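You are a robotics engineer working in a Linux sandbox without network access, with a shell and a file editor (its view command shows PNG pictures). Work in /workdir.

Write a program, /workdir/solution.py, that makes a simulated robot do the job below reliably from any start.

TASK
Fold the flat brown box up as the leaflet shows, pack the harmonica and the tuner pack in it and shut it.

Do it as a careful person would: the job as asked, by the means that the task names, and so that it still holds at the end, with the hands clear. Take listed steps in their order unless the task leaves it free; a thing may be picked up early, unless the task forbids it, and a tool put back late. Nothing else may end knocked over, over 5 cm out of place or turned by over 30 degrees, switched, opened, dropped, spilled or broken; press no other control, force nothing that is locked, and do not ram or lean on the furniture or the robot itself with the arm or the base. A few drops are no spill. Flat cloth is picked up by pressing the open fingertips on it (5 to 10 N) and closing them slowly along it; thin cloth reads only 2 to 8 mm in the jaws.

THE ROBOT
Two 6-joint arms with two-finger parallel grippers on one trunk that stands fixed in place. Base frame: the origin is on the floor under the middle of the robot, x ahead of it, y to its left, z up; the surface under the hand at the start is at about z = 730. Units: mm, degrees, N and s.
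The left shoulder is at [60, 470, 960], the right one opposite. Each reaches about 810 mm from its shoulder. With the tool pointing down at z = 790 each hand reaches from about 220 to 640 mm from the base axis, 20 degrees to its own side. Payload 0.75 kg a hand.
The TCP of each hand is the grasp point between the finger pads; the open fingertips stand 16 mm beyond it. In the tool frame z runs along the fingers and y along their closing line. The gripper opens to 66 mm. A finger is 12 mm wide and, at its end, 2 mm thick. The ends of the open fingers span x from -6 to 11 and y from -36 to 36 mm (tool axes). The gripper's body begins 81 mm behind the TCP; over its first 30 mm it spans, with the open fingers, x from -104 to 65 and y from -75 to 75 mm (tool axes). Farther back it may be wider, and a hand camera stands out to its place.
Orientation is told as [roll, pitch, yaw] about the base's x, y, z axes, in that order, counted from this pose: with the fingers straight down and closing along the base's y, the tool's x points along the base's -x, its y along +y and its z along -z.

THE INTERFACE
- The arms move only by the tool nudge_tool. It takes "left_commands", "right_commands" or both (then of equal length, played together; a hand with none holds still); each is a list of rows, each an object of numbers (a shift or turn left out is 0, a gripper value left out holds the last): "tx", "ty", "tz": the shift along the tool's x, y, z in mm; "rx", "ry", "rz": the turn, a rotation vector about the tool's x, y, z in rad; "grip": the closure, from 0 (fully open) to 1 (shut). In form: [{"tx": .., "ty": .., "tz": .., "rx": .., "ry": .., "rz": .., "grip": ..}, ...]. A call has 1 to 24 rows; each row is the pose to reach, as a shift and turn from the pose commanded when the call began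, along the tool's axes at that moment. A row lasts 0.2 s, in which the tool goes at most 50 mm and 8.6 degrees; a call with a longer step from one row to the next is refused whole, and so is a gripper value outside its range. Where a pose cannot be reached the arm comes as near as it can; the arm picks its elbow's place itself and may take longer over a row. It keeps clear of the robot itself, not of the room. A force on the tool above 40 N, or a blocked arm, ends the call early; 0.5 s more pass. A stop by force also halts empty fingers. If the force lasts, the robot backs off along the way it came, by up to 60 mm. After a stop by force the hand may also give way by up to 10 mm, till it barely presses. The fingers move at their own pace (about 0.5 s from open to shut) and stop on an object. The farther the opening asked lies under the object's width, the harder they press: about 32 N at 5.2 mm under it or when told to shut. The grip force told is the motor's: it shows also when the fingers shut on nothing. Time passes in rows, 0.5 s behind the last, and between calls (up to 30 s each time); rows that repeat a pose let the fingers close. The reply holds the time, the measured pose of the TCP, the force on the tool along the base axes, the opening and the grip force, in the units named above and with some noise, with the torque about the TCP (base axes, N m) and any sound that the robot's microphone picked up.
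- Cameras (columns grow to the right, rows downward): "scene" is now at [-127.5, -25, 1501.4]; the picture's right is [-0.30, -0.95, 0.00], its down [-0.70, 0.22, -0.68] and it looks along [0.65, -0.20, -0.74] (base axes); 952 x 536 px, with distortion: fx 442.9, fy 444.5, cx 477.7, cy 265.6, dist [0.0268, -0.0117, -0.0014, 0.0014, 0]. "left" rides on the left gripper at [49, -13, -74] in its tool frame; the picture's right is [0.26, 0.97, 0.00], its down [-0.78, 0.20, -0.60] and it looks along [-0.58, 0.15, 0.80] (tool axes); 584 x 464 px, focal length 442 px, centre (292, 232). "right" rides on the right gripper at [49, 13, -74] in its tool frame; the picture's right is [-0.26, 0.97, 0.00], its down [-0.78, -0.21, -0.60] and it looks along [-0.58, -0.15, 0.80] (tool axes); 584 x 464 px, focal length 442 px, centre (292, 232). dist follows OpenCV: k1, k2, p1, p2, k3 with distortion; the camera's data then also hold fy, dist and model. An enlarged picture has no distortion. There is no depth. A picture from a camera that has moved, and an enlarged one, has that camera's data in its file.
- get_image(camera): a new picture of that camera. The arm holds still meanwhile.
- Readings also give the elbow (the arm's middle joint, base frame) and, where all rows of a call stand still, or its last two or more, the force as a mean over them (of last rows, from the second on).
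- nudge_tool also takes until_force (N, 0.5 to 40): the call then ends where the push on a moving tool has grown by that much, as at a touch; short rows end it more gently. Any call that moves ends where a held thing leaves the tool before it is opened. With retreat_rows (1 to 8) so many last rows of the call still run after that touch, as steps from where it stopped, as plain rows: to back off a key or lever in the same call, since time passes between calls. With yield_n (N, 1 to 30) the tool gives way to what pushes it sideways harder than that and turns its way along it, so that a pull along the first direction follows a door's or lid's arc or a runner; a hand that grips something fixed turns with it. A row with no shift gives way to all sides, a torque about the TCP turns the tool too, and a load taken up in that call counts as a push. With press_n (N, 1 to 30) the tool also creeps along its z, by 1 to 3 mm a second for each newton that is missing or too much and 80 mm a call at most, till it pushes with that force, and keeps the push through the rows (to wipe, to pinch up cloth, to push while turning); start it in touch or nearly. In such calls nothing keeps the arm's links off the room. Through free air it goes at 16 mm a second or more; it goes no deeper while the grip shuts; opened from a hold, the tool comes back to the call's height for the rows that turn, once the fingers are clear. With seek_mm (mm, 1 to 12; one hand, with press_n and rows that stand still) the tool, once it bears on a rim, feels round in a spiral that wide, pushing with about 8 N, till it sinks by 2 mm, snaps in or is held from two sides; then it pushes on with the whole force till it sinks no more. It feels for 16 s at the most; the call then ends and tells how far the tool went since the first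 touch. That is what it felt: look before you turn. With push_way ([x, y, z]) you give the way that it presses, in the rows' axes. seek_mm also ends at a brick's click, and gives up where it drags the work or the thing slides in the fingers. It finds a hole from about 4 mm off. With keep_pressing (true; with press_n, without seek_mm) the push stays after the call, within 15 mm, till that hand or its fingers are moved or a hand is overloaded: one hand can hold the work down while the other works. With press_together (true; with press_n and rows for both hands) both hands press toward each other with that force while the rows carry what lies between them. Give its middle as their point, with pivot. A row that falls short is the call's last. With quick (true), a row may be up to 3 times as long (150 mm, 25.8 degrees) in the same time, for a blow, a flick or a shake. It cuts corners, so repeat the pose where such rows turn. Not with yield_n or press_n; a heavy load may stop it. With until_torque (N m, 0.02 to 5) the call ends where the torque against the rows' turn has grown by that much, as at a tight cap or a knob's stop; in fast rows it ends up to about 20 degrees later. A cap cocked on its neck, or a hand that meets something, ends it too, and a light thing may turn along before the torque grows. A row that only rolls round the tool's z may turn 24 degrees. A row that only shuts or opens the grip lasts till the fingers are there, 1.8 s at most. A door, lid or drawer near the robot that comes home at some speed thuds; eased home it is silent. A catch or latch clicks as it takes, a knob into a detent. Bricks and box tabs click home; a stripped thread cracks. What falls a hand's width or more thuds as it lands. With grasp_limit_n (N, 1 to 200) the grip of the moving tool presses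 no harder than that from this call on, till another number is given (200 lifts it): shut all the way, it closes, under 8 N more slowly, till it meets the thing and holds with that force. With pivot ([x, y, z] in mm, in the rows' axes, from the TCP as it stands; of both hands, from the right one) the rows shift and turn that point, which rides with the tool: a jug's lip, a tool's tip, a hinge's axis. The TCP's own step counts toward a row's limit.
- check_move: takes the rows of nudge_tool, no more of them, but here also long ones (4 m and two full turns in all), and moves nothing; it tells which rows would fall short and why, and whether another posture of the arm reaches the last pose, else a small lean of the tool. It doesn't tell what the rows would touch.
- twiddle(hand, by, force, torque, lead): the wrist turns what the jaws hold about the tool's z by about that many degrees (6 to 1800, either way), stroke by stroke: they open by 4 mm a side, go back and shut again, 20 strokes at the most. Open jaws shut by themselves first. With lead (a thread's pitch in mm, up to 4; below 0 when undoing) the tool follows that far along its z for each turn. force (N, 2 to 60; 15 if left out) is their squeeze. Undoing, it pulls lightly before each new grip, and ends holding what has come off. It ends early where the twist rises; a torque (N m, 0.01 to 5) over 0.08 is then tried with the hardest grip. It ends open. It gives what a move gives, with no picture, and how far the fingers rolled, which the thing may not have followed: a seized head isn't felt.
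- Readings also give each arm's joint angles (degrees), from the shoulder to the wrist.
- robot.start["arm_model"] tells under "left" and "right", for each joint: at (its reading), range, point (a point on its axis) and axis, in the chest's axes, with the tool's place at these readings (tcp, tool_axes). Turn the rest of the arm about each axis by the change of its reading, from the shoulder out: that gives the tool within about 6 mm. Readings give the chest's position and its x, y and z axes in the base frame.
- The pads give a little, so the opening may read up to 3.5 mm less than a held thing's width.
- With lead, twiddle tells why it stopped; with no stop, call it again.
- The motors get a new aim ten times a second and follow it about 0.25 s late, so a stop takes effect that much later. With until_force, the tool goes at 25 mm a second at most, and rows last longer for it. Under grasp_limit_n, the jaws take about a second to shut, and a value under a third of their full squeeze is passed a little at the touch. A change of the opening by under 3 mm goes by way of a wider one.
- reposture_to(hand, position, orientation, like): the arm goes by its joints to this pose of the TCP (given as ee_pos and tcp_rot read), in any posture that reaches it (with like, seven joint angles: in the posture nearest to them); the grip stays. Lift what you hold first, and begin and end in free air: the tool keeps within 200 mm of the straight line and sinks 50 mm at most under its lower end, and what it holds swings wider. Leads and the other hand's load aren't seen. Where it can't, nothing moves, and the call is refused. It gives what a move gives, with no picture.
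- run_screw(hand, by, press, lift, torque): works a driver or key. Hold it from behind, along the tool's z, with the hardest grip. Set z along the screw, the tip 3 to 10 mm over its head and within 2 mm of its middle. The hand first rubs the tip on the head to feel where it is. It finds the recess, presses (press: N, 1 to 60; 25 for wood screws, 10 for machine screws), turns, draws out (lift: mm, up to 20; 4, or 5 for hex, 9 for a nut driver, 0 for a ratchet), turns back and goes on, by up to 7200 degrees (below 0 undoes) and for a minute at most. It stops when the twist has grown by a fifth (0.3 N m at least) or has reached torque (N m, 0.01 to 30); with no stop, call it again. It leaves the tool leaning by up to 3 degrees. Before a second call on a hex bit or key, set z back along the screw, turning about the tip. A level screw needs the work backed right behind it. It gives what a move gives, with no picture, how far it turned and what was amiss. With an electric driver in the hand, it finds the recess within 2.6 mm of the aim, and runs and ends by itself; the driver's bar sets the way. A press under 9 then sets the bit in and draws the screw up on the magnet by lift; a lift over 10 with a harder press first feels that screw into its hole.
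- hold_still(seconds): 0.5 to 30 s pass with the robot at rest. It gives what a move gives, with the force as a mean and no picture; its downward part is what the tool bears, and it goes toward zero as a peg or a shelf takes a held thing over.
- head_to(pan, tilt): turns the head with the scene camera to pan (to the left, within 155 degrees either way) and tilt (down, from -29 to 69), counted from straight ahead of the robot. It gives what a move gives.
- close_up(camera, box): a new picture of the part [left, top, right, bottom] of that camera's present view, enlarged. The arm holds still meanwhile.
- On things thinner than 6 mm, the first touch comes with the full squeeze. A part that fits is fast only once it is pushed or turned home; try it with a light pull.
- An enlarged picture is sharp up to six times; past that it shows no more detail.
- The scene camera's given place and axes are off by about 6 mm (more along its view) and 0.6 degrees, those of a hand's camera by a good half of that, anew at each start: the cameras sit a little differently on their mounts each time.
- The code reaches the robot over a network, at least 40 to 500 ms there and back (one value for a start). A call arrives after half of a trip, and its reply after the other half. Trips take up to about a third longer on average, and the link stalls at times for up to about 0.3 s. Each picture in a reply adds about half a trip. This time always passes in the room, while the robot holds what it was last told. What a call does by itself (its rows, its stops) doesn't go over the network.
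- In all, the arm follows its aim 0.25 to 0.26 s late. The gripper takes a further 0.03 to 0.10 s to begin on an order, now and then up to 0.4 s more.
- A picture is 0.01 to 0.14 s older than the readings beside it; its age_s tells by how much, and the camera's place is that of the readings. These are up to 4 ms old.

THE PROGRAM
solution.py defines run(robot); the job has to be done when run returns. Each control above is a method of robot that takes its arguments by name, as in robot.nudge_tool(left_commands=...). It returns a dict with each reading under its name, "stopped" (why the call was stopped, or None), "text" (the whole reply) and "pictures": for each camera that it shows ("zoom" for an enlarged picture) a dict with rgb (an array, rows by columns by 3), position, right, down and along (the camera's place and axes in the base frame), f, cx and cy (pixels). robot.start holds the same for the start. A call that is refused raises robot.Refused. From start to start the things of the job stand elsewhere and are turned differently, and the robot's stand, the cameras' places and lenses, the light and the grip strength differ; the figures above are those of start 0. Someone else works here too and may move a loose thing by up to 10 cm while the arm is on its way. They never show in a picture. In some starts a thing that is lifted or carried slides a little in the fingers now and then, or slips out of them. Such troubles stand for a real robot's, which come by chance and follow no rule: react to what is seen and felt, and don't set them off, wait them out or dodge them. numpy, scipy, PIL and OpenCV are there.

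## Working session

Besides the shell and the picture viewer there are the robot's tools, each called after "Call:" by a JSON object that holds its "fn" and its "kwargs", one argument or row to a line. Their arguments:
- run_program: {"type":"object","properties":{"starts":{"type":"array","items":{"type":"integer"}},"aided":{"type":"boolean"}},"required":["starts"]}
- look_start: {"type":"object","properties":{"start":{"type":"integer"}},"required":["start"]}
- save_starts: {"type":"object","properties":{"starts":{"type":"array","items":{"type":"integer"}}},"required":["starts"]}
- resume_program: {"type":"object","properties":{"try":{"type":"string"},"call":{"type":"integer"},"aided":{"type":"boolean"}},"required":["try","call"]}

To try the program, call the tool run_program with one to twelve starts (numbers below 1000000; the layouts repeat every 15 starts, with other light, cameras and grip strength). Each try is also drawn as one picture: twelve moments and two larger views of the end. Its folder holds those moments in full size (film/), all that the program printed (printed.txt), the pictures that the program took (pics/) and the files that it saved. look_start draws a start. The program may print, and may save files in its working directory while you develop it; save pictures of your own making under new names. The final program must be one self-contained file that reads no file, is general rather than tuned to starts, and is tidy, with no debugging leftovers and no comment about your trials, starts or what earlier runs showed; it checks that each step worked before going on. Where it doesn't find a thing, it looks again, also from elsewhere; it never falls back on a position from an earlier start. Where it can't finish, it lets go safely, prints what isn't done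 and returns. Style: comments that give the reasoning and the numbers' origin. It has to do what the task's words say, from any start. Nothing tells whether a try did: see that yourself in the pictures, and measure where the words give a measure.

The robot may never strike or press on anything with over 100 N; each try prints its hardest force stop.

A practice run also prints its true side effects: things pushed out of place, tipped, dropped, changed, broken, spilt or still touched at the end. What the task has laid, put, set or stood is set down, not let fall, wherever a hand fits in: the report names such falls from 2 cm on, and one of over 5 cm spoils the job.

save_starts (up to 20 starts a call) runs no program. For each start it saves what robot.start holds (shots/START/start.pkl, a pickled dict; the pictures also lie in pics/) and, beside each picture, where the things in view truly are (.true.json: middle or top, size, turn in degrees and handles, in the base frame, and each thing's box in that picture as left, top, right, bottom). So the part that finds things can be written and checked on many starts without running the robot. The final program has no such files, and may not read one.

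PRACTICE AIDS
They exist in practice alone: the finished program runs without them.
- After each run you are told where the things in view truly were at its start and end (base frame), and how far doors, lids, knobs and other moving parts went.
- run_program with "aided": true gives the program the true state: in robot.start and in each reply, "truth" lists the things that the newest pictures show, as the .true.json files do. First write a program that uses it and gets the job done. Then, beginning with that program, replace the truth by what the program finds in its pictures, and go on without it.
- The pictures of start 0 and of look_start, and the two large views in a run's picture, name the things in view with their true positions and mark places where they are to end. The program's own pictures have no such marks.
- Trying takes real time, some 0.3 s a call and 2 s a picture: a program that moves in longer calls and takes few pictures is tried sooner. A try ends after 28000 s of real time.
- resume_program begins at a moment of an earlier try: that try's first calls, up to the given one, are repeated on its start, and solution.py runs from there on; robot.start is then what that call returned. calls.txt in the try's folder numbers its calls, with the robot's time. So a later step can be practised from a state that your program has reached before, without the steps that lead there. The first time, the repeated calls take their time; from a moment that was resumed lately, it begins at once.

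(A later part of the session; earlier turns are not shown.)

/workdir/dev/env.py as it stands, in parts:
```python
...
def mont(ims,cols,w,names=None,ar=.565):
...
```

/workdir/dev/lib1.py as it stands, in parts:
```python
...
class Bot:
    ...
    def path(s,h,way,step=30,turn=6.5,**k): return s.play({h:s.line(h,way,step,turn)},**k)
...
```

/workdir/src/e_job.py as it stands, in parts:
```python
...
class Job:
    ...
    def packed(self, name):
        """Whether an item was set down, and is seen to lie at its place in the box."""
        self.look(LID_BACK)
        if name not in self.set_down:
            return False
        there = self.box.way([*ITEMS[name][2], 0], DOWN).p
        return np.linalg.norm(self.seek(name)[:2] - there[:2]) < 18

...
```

View /workdir/pics/m.png

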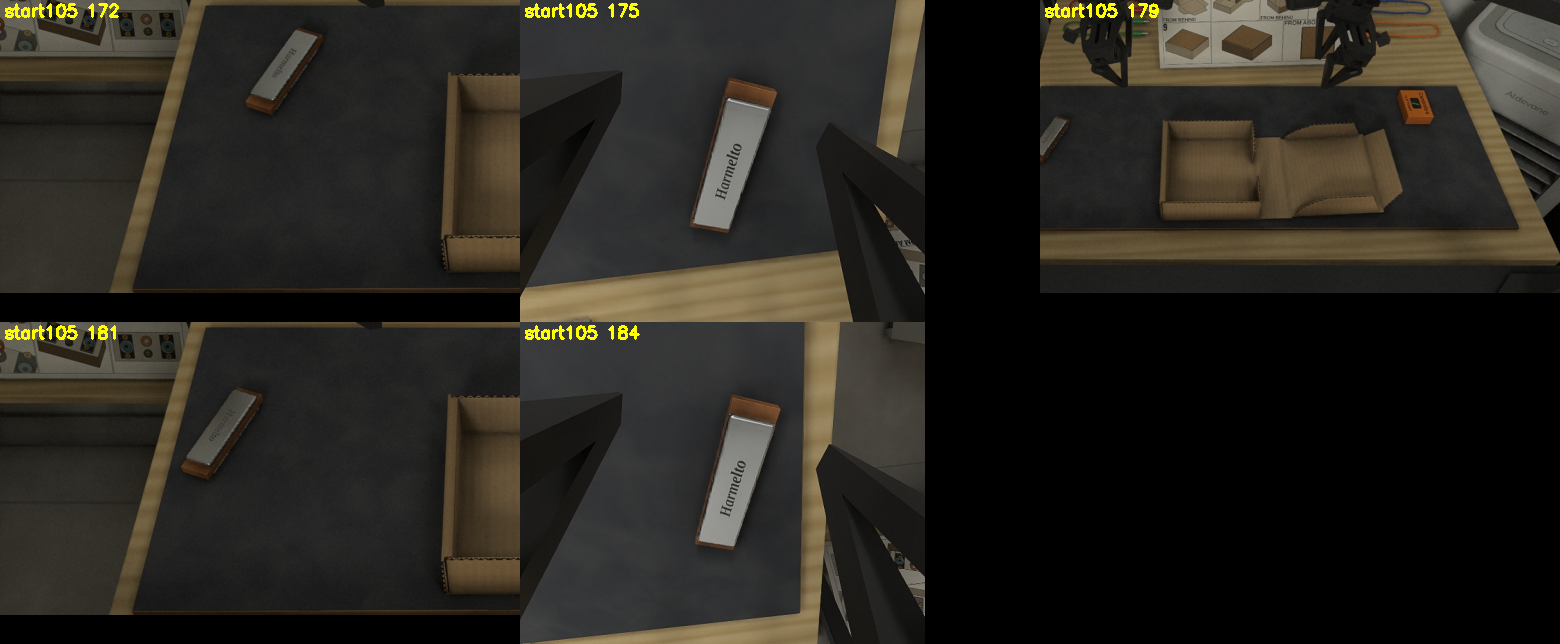

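```bash
cd /workdir && sed -n 1,60p dev/env.py; grep -n "def find_item" -B2 -A60 src/d_eyes.py; grep -n "^ITEMS" -A6 src/*.py; grep -n "def seek" -A28 src/e_job.py; cat src/f_run.py
```

```text
import sys,glob,json,pickle,time,os
exec(''.join(open(f).read() for f in sorted(glob.glob('/workdir/src/[a-y]_*.py'))))
np.set_printoptions(precision=2,suppress=True,linewidth=170)
from PIL import Image
def pic(path):
    d=json.load(open(path[:-3]+'json')); d['rgb']=np.array(Image.open(path).convert('RGB')); return d
def draw(view,uv,found=None,ok=None,fl=None,im=None,s=1):
    im=view.rgb.astype(np.uint8).copy() if im is None else im
    if s!=1 and im.shape[0]==view.rgb.shape[0]: im=cv2.resize(im,None,fx=s,fy=s,interpolation=cv2.INTER_CUBIC)
    for i,q in enumerate(uv):
        c=(255,0,0) if ok is not None and not ok[i] else (0,255,255) if fl is not None and fl[i] else (0,255,0)
        if np.abs(q).max()<5000: cv2.circle(im,tuple(int(v) for v in (q+.5)*s),2,c,-1)
    return im
def note(*a): pass
def pics_of(run):
    run='/workdir/runs/'+run
    calls=[int(l.split()[0]) for l in open(run+'/calls.txt') if l.split() and l.split()[-1] in('close_up','get_image')]
    fs=sorted((f for f in glob.glob(run+'/pics/*.png') if not os.path.basename(f).startswith('000_')),key=lambda f:int(os.path.basename(f).split('_')[0]))
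    return dict(zip(calls[-len(fs):],fs))
def logs(run):
    P=pics_of(run); B=Box(0,0,0); B.__dict__.update(pickle.load(open(sorted(glob.glob('/workdir/runs/'+run+'/state_*'))[-1],'rb'))['job']['board'])
    for l in pickle.load(open('/workdir/runs/'+run+'/log.pkl','rb')):
        if l['n'] not in P: continue
        v=View(l['camera'],dict(l['raw'],rgb=np.array(Image.open(P[l['n']]).convert('RGB'))),l['arms'],B); v.pose=l['pose']; l['view']=v; l['run']=run
        yield l
def mont(ims,cols,w,names=None,ar=.565):
    out=[]
    for i,im in enumerate(ims):
        h=int(w*ar); s=min(w/im.shape[1],h/im.shape[0]); im=cv2.resize(im,None,fx=s,fy=s,interpolation=cv2.INTER_AREA if s<1 else cv2.INTER_CUBIC)
        c=np.zeros((h,w,3),np.uint8); c[:min(h,im.shape[0]),:min(w,im.shape[1])]=im[:h,:w]
        if names: cv2.putText(c,str(names[i]),(4,16),0,0.55,(255,255,0),2)
        out.append(c)
    while len(out)%cols: out.append(np.zeros_like(out[0]))
    Image.fromarray(np.vstack([np.hstack(out[i:i+cols]) for i in range(0,len(out),cols)])).save('/workdir/pics/m.png')
def truebox(l):
    b=Box(*l['after'][0][:2],l['after'][1]); b.angles.update(l['after'][2]); b.angles.update({n:t['now'] for n,t in l['truth'].items() if 'now' in t})
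    if 'floor' in l['truth']:
        c=np.array(l['truth']['floor']['centre'][:2])+l['gauge'][:2]
        if np.abs(c-b.p[:2]).max()>2.2: b.put(*c,l['truth']['floor']['yaw']%360-180+l['gauge'][2])
    return b
def short(k): return k if isinstance(k,str) else k[0].replace('front ','f').replace('back ','b')+'+-'[k[1]<0]
323-
324-
325:def find_item(view, name, near=None):
326-    """An item's x, y and the yaw of its length, or None. A patch of its colour has to have
327-    its outline. The harmonica's cover mirrors the room, so it is sought in several ways: as
328-    bluer than wood and card, as brighter than the board, and together with its comb. The
329-    comb's wood, much redder than the cover, has to show at one end."""
330-    red, green, blue = np.moveaxis(cv2.GaussianBlur(view.rgb, (0, 0), 1), 2, 0)
331-    cover, comb = grid([-42, 42], [-10.5, 10.5], [17, 20]), grid([-51, 51], [-13.5, 13.5], [4, 16])
332-    looks = {"harmonica": [(blue - 0.6 * red, cover), (blue - 0.2 * red, cover), (red, np.r_[cover, comb])],
333-             "tuner pack": [(red - 1.2 * green, grid([-35, 35], [-24, 24], [0, 22]))]}[name]
334-
335-    def redness(place, xs, z):
336-        uv = view.pixels([*place[:2], BOARD_TOP] + grid(xs, [-5, 5], [z]) @ turn(Z, place[2]).T)
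337-        return np.sort(np.nan_to_num(view.at(uv, red) / (view.at(uv, blue) + 1)))
338-
339-    def plausible(miss, *place):
340-        """A clear outline misses by under 1 mm; a poorer one will do where the item is expected."""
341-        away = 50 if near is None else np.linalg.norm(place[:2] - near[:2])
342-        wood, metal = redness(place, [-50, -47, 47, 50], 13)[-2], redness(place, [-25, 0, 25], 20)[3]
343-        return away < 130 and miss < (3.2 if away < 10 else 1.6) and (name != "harmonica" or wood > 1.4 * metal)
344-
345-    fits = [fit_item(view, patch, corners) for colour, corners in looks for patch in patches(colour, 200, 600)]
346-    fits = [found for found in fits if found and plausible(*found)]
347-    note(view, fits)
348-    return np.array(min(fits)[1:]) if fits else None
349-
350-
351-class Eyes:
352-    """The three cameras and their errors."""
353-
354-    def __init__(self, rig):
355-        self.rig, self.board = rig, None
356-        self.errors = {camera: np.zeros(6) for camera in ("scene", *HANDS)}
357-        rig.call("head_to", pan=0, tilt=52)
358-        self.whole = self.view("scene", rig.call("get_image", camera="scene")["pictures"]["scene"])
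359-
360-    def view(self, camera, picture):
361-        rig = self.rig
362-        arms = [bulk(hand, rig.joints(hand) + rig.arms[hand].offset, rig.gap(hand)) for hand in HANDS]
363-        view = View(camera, picture, np.concatenate(arms), self.board)
364-        if camera in HANDS:     # the camera's given place tells the joints' angles at that moment
365-            R = view.given[1] @ MOUNTS[camera][1].T
366-            view.joints = inverse(camera, view.given[0] - R @ MOUNTS[camera][0], R)
367-        return self.aimed(view)
368-
369-    def aimed(self, view):
370-        """The view, with its pose set by the present calibration."""
371-        pose = view.given
372-        if view.camera in HANDS:
373-            view.tool = p, R = forward(view.camera, view.joints + self.rig.arms[view.camera].offset)[:2]
374-            pose = p + R @ MOUNTS[view.camera][0], R @ MOUNTS[view.camera][1]
375-        view.pose = moved(pose, self.errors[view.camera])
376-        return view
377-
378-    def scene(self, points, margin):
379-        """An enlarged picture that shows the points and a margin (mm) round them."""
380-        uv = self.whole.pixels(np.concatenate([points + margin * (X + Y), points - margin * (X + Y)]))
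381-        size = np.array(self.whole.card.shape[::-1])
382-        part = np.r_[np.clip(uv.min(0), 0, size - 40), np.clip(uv.max(0), 40, size)].astype(int).tolist()
383-        return self.view("scene", self.rig.call("close_up", camera="scene", box=part)["pictures"]["zoom"])
384-
385-    def hand(self, hand):
src/e_job.py:8:ITEMS = {"harmonica": ("left", 27, (34, 0)), "tuner pack": ("right", 48, (-24, 0))}
src/e_job.py-9-# Where each hand pushes the blank: the half width and the y of the inner wall and the flap.
src/e_job.py-10-ENDS = {"left": (82.6, 163), "right": (72.7, -305)}
src/e_job.py-11-
src/e_job.py-12-
src/e_job.py-13-def strain(hand, way):
src/e_job.py-14-    """By how much (mm or degrees) an arm at a waypoint is too near its stops, its wrist's
683:    def seek(self, name):
684-        """Where an item lies: at its end of the board, in the box, or anywhere else on it.
685-        If it is not seen, the parked hands, which may hide it, make way for a second look."""
686-        box, board = self.box, self.board
687-        ends = [280, 0, -440, -220, 440] if ITEMS[name][0] == "left" else [-440, 0, 280, -220, -580]
688-        for _ in range(2):
689-            for y in sorted(ends, key=lambda y: y != 0 or name not in self.set_down):
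690-                middle = board.p + board.R[:, 1] * ((box.p - board.p) @ board.R[:, 1] + y)
691-                place = checked_item(self, name, find_item(self.eyes.scene(np.array([middle]), 170), name))
692-                if place is not None:
693-                    return place
694-            self.rig.move(**{hand: [self.step_aside(hand, 90)] for hand in HANDS})
695-        raise Trouble("the %s is not in sight" % name)
696-
697-    def watching(self, hand, take):
698-        """A waypoint clear of the box from which a hand's camera has the place of a grip in the
699-        middle. The hand tips back as far as it can, so that it looks down past the flap."""
700-        def way(back, nearer):
701-            R = take.R @ turn(Y, back)
702-            camera, sight = R @ (MOUNTS[hand][0] - TIP), R @ MOUNTS[hand][1][:, 2]
703-            tip = take.p + 8 * Z - camera - sight * min(300, (CLEAR - 10 + camera[2]) / -sight[2])
704-            tip[2] = max(tip[2], take.p[2] + CLEAR - 10)
705-            return Way(tip + (take.p - tip) * [nearer, nearer, 0], R, take.gap)
706-
707-        lean = np.degrees(np.arcsin(-take.R[2, 0]))
708-        ways = [way(back, nearer) for back in np.linspace(lean + 8, 0, 5) for nearer in (0, 0.2, 0.4)]
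709-        return easiest(hand, ways, lambda way: [way])
710-
711-    def pack(self, name):


def run(robot):
    job = Job(robot)
    steps = resumed(job)
    for what, action, check in steps:
        stage(what, job)
        if not job.achieve(action, check):
            job.give_up()
            print("Not done: " + "; ".join([what] + [step[0] for step in steps]) + ".")
            return
    print("The box is folded, packed and shut.")
```

```bash
cd /workdir && cat > /tmp/fin.py <<'EOF'
exec(open('/workdir/dev/env.py').read())
import shutil
runs=sorted(glob.glob('/workdir/runs/080_*')+glob.glob('/workdir/runs/081_*'))
A=[];B=[];N=[]
for r in runs:
    fs=sorted(glob.glob(r+'/pics/*.png'),key=lambda f:int(os.path.basename(f).split('_')[0]))
    k=max(i for i,f in enumerate(fs) if f.endswith('_right.png'))
    A.append(np.array(Image.open(fs[k+1]).convert('RGB'))); B.append(np.array(Image.open(fs[-1]).convert('RGB'))); N.append(r[-3:])
mont(A,4,480,N,.58); shutil.copy('/workdir/pics/m.png','/workdir/pics/packed.png')
mont(B,4,480,N,.58); shutil.copy('/workdir/pics/m.png','/workdir/pics/shut.png')
EOF
python3 /tmp/fin.py
```

```text
(no output)
```

View /workdir/pics/packed.png

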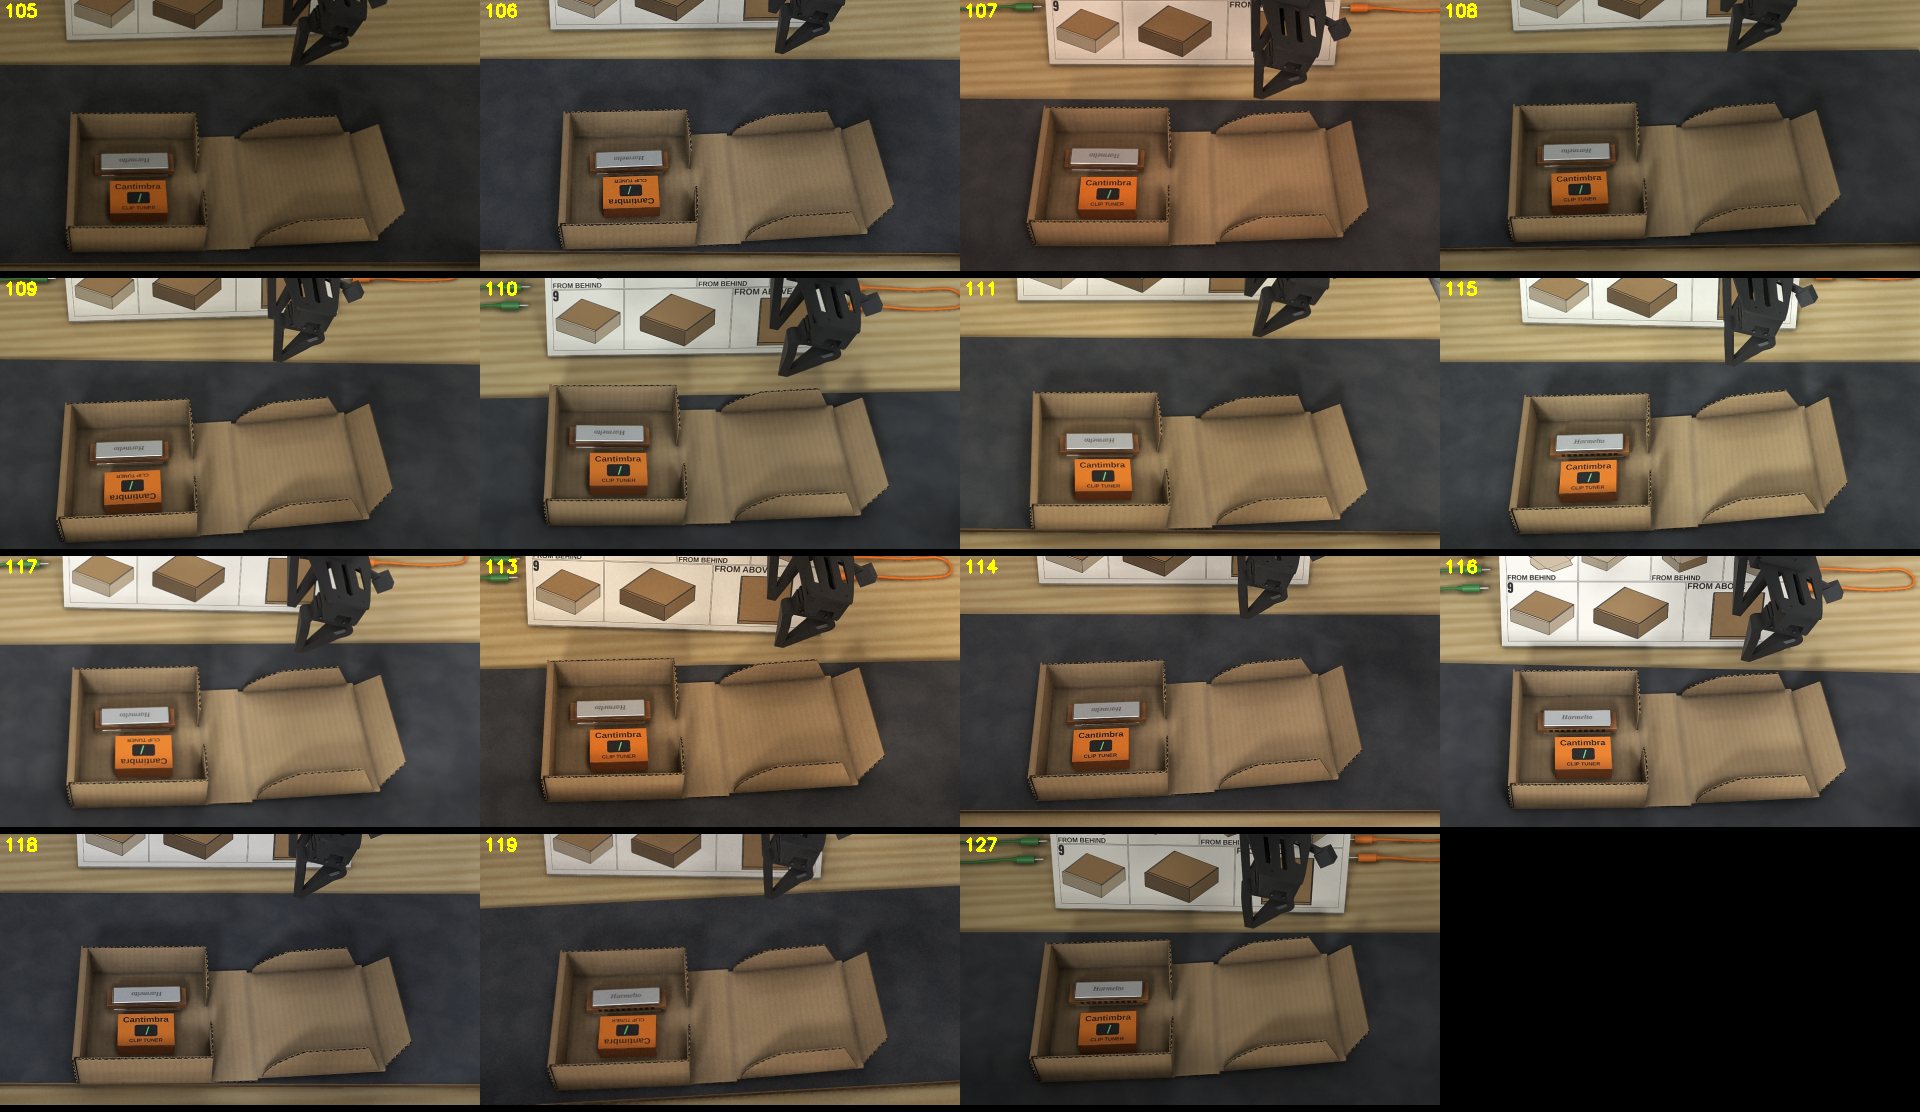

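View /workdir/pics/shut.png

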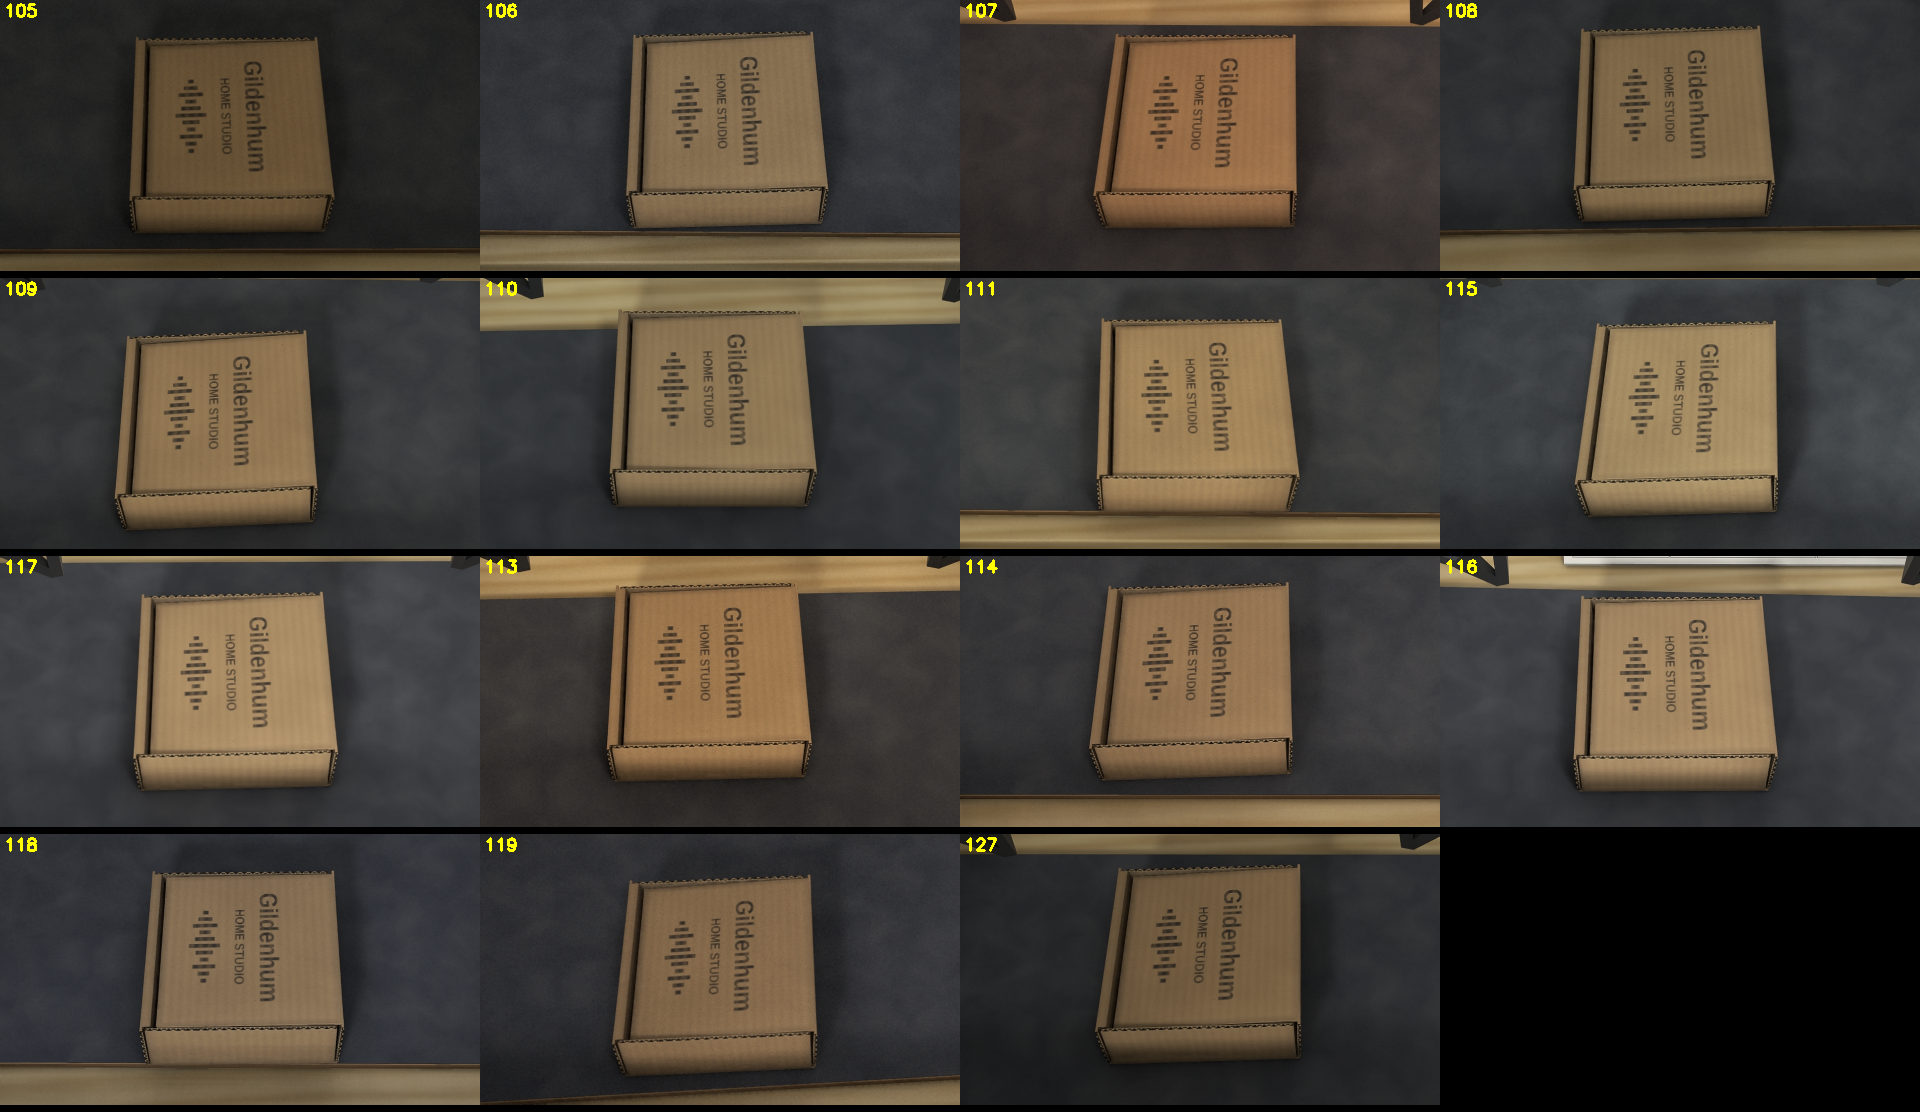

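```bash
cd /workdir && cmp solution.py runs/081_start118/solution.py && cmp solution.py runs/080_start105/solution.py && echo same; grep -nE "open\(|pickle|truth|Dev\b|import |start [0-9]|trial|TODO|imwrite|\.save\(" solution.py; python3 -m pyflakes solution.py 2>&1 | head; sed -n 1,45p solution.py; tail -30 solution.py
```

```text
same
17:import re
18:from copy import deepcopy
19:from functools import partial
21:import cv2
22:import numpy as np
23:from scipy.ndimage import gaussian_filter1d, map_coordinates
24:from scipy.optimize import least_squares
25:from scipy.spatial.transform import Rotation
python3.13: No module named pyflakes
"""Fold a roll-end mailer box from its flat blank, pack a harmonica and a tuner pack, shut it.

The steps follow the leaflet: sides up, front ears in, front wall rolled over them till its tabs
click, back ears in, back wall up, the lid's wings and flap bent, things in, lid down.

Three facts shape the program:
- The arms are soft and read a few degrees wrong. So they are first calibrated against the flat
  blank with all three cameras, and each order leads the pose by what the joints will yield.
- Folded card springs back, to 0.55 to 0.6 of the angle it was bent to. So each crease is bent
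  well past where it has to rest, while the other hand holds the light box down.
- Hand poses come from a model of the box with all its creases. After each step that model is
  fitted to the edges in a new picture; a step whose crease does not rest right is done again.

Units are mm, degrees and N. "Near" and "far" are as seen from the robot; the box's front is to
its left.
"""
import re
from copy import deepcopy
from functools import partial

import cv2
import numpy as np
from scipy.ndimage import gaussian_filter1d, map_coordinates
from scipy.optimize import least_squares
from scipy.spatial.transform import Rotation

# --------------------------------------------------------------------------- arms

HANDS = {"left": 1, "right": -1}            # the sign of each shoulder's y
X, Y, Z = np.eye(3)
DOWN = np.diag([-1.0, 1.0, -1.0])           # tool axes at roll = pitch = yaw = 0
FLANGE = np.array([[0, 0, 1.0], [0, 1, 0], [-1, 0, 0]])
# Link lengths as in robot.start["arm_model"].
UPPER_ARM, FOREARM, HAND = np.array([60.0, 0, 300]), 300.0, 199.8
TIP = np.array([3.6, 0, 16.5])              # middle between the fingertips, tool frame
OPEN = 66.0
REACH = 575.0       # shoulder to wrist; at 585 the shoulder joint is at its stop
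PLATE = 180, 830    # x and z of the front edge of the plate that the arms stand on
# Corners of the rail, the camera and the bracket that stand out from a gripper, tool frame.
BODY = np.array([(x, y, z) for x in (-20, 20) for y in (-76, 76) for z in (-72, -100)]
                + [(65, y, -71) for y in (-26, 26)] + [(-110, y, -93) for y in (-22, 22)])


class Trouble(Exception):
    """A step cannot go on as planned."""
        """Act and check. If that fails, check again with a clear view before acting anew."""
        for arm in self.rig.arms.values():
            arm.effort = 1.0
        for act in [action, self.stand_back] * 4:
            try:
                act()
                if check():
                    return True
            except self.troubles as trouble:
                print("Trouble:", trouble)
        return False

    def give_up(self):
        """Leave things as they lie, with the hands clear of them."""
        for hand in HANDS:
            try:
                self.park([hand])
            except self.troubles as trouble:
                print("Trouble:", trouble)


def run(robot):
    job = Job(robot)
    steps = job.steps()
    for what, action, check in steps:
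        if not job.achieve(action, check):
            job.give_up()
            print("Not done: " + "; ".join([what] + [step[0] for step in steps]) + ".")
            return
    print("The box is folded, packed and shut.")
```

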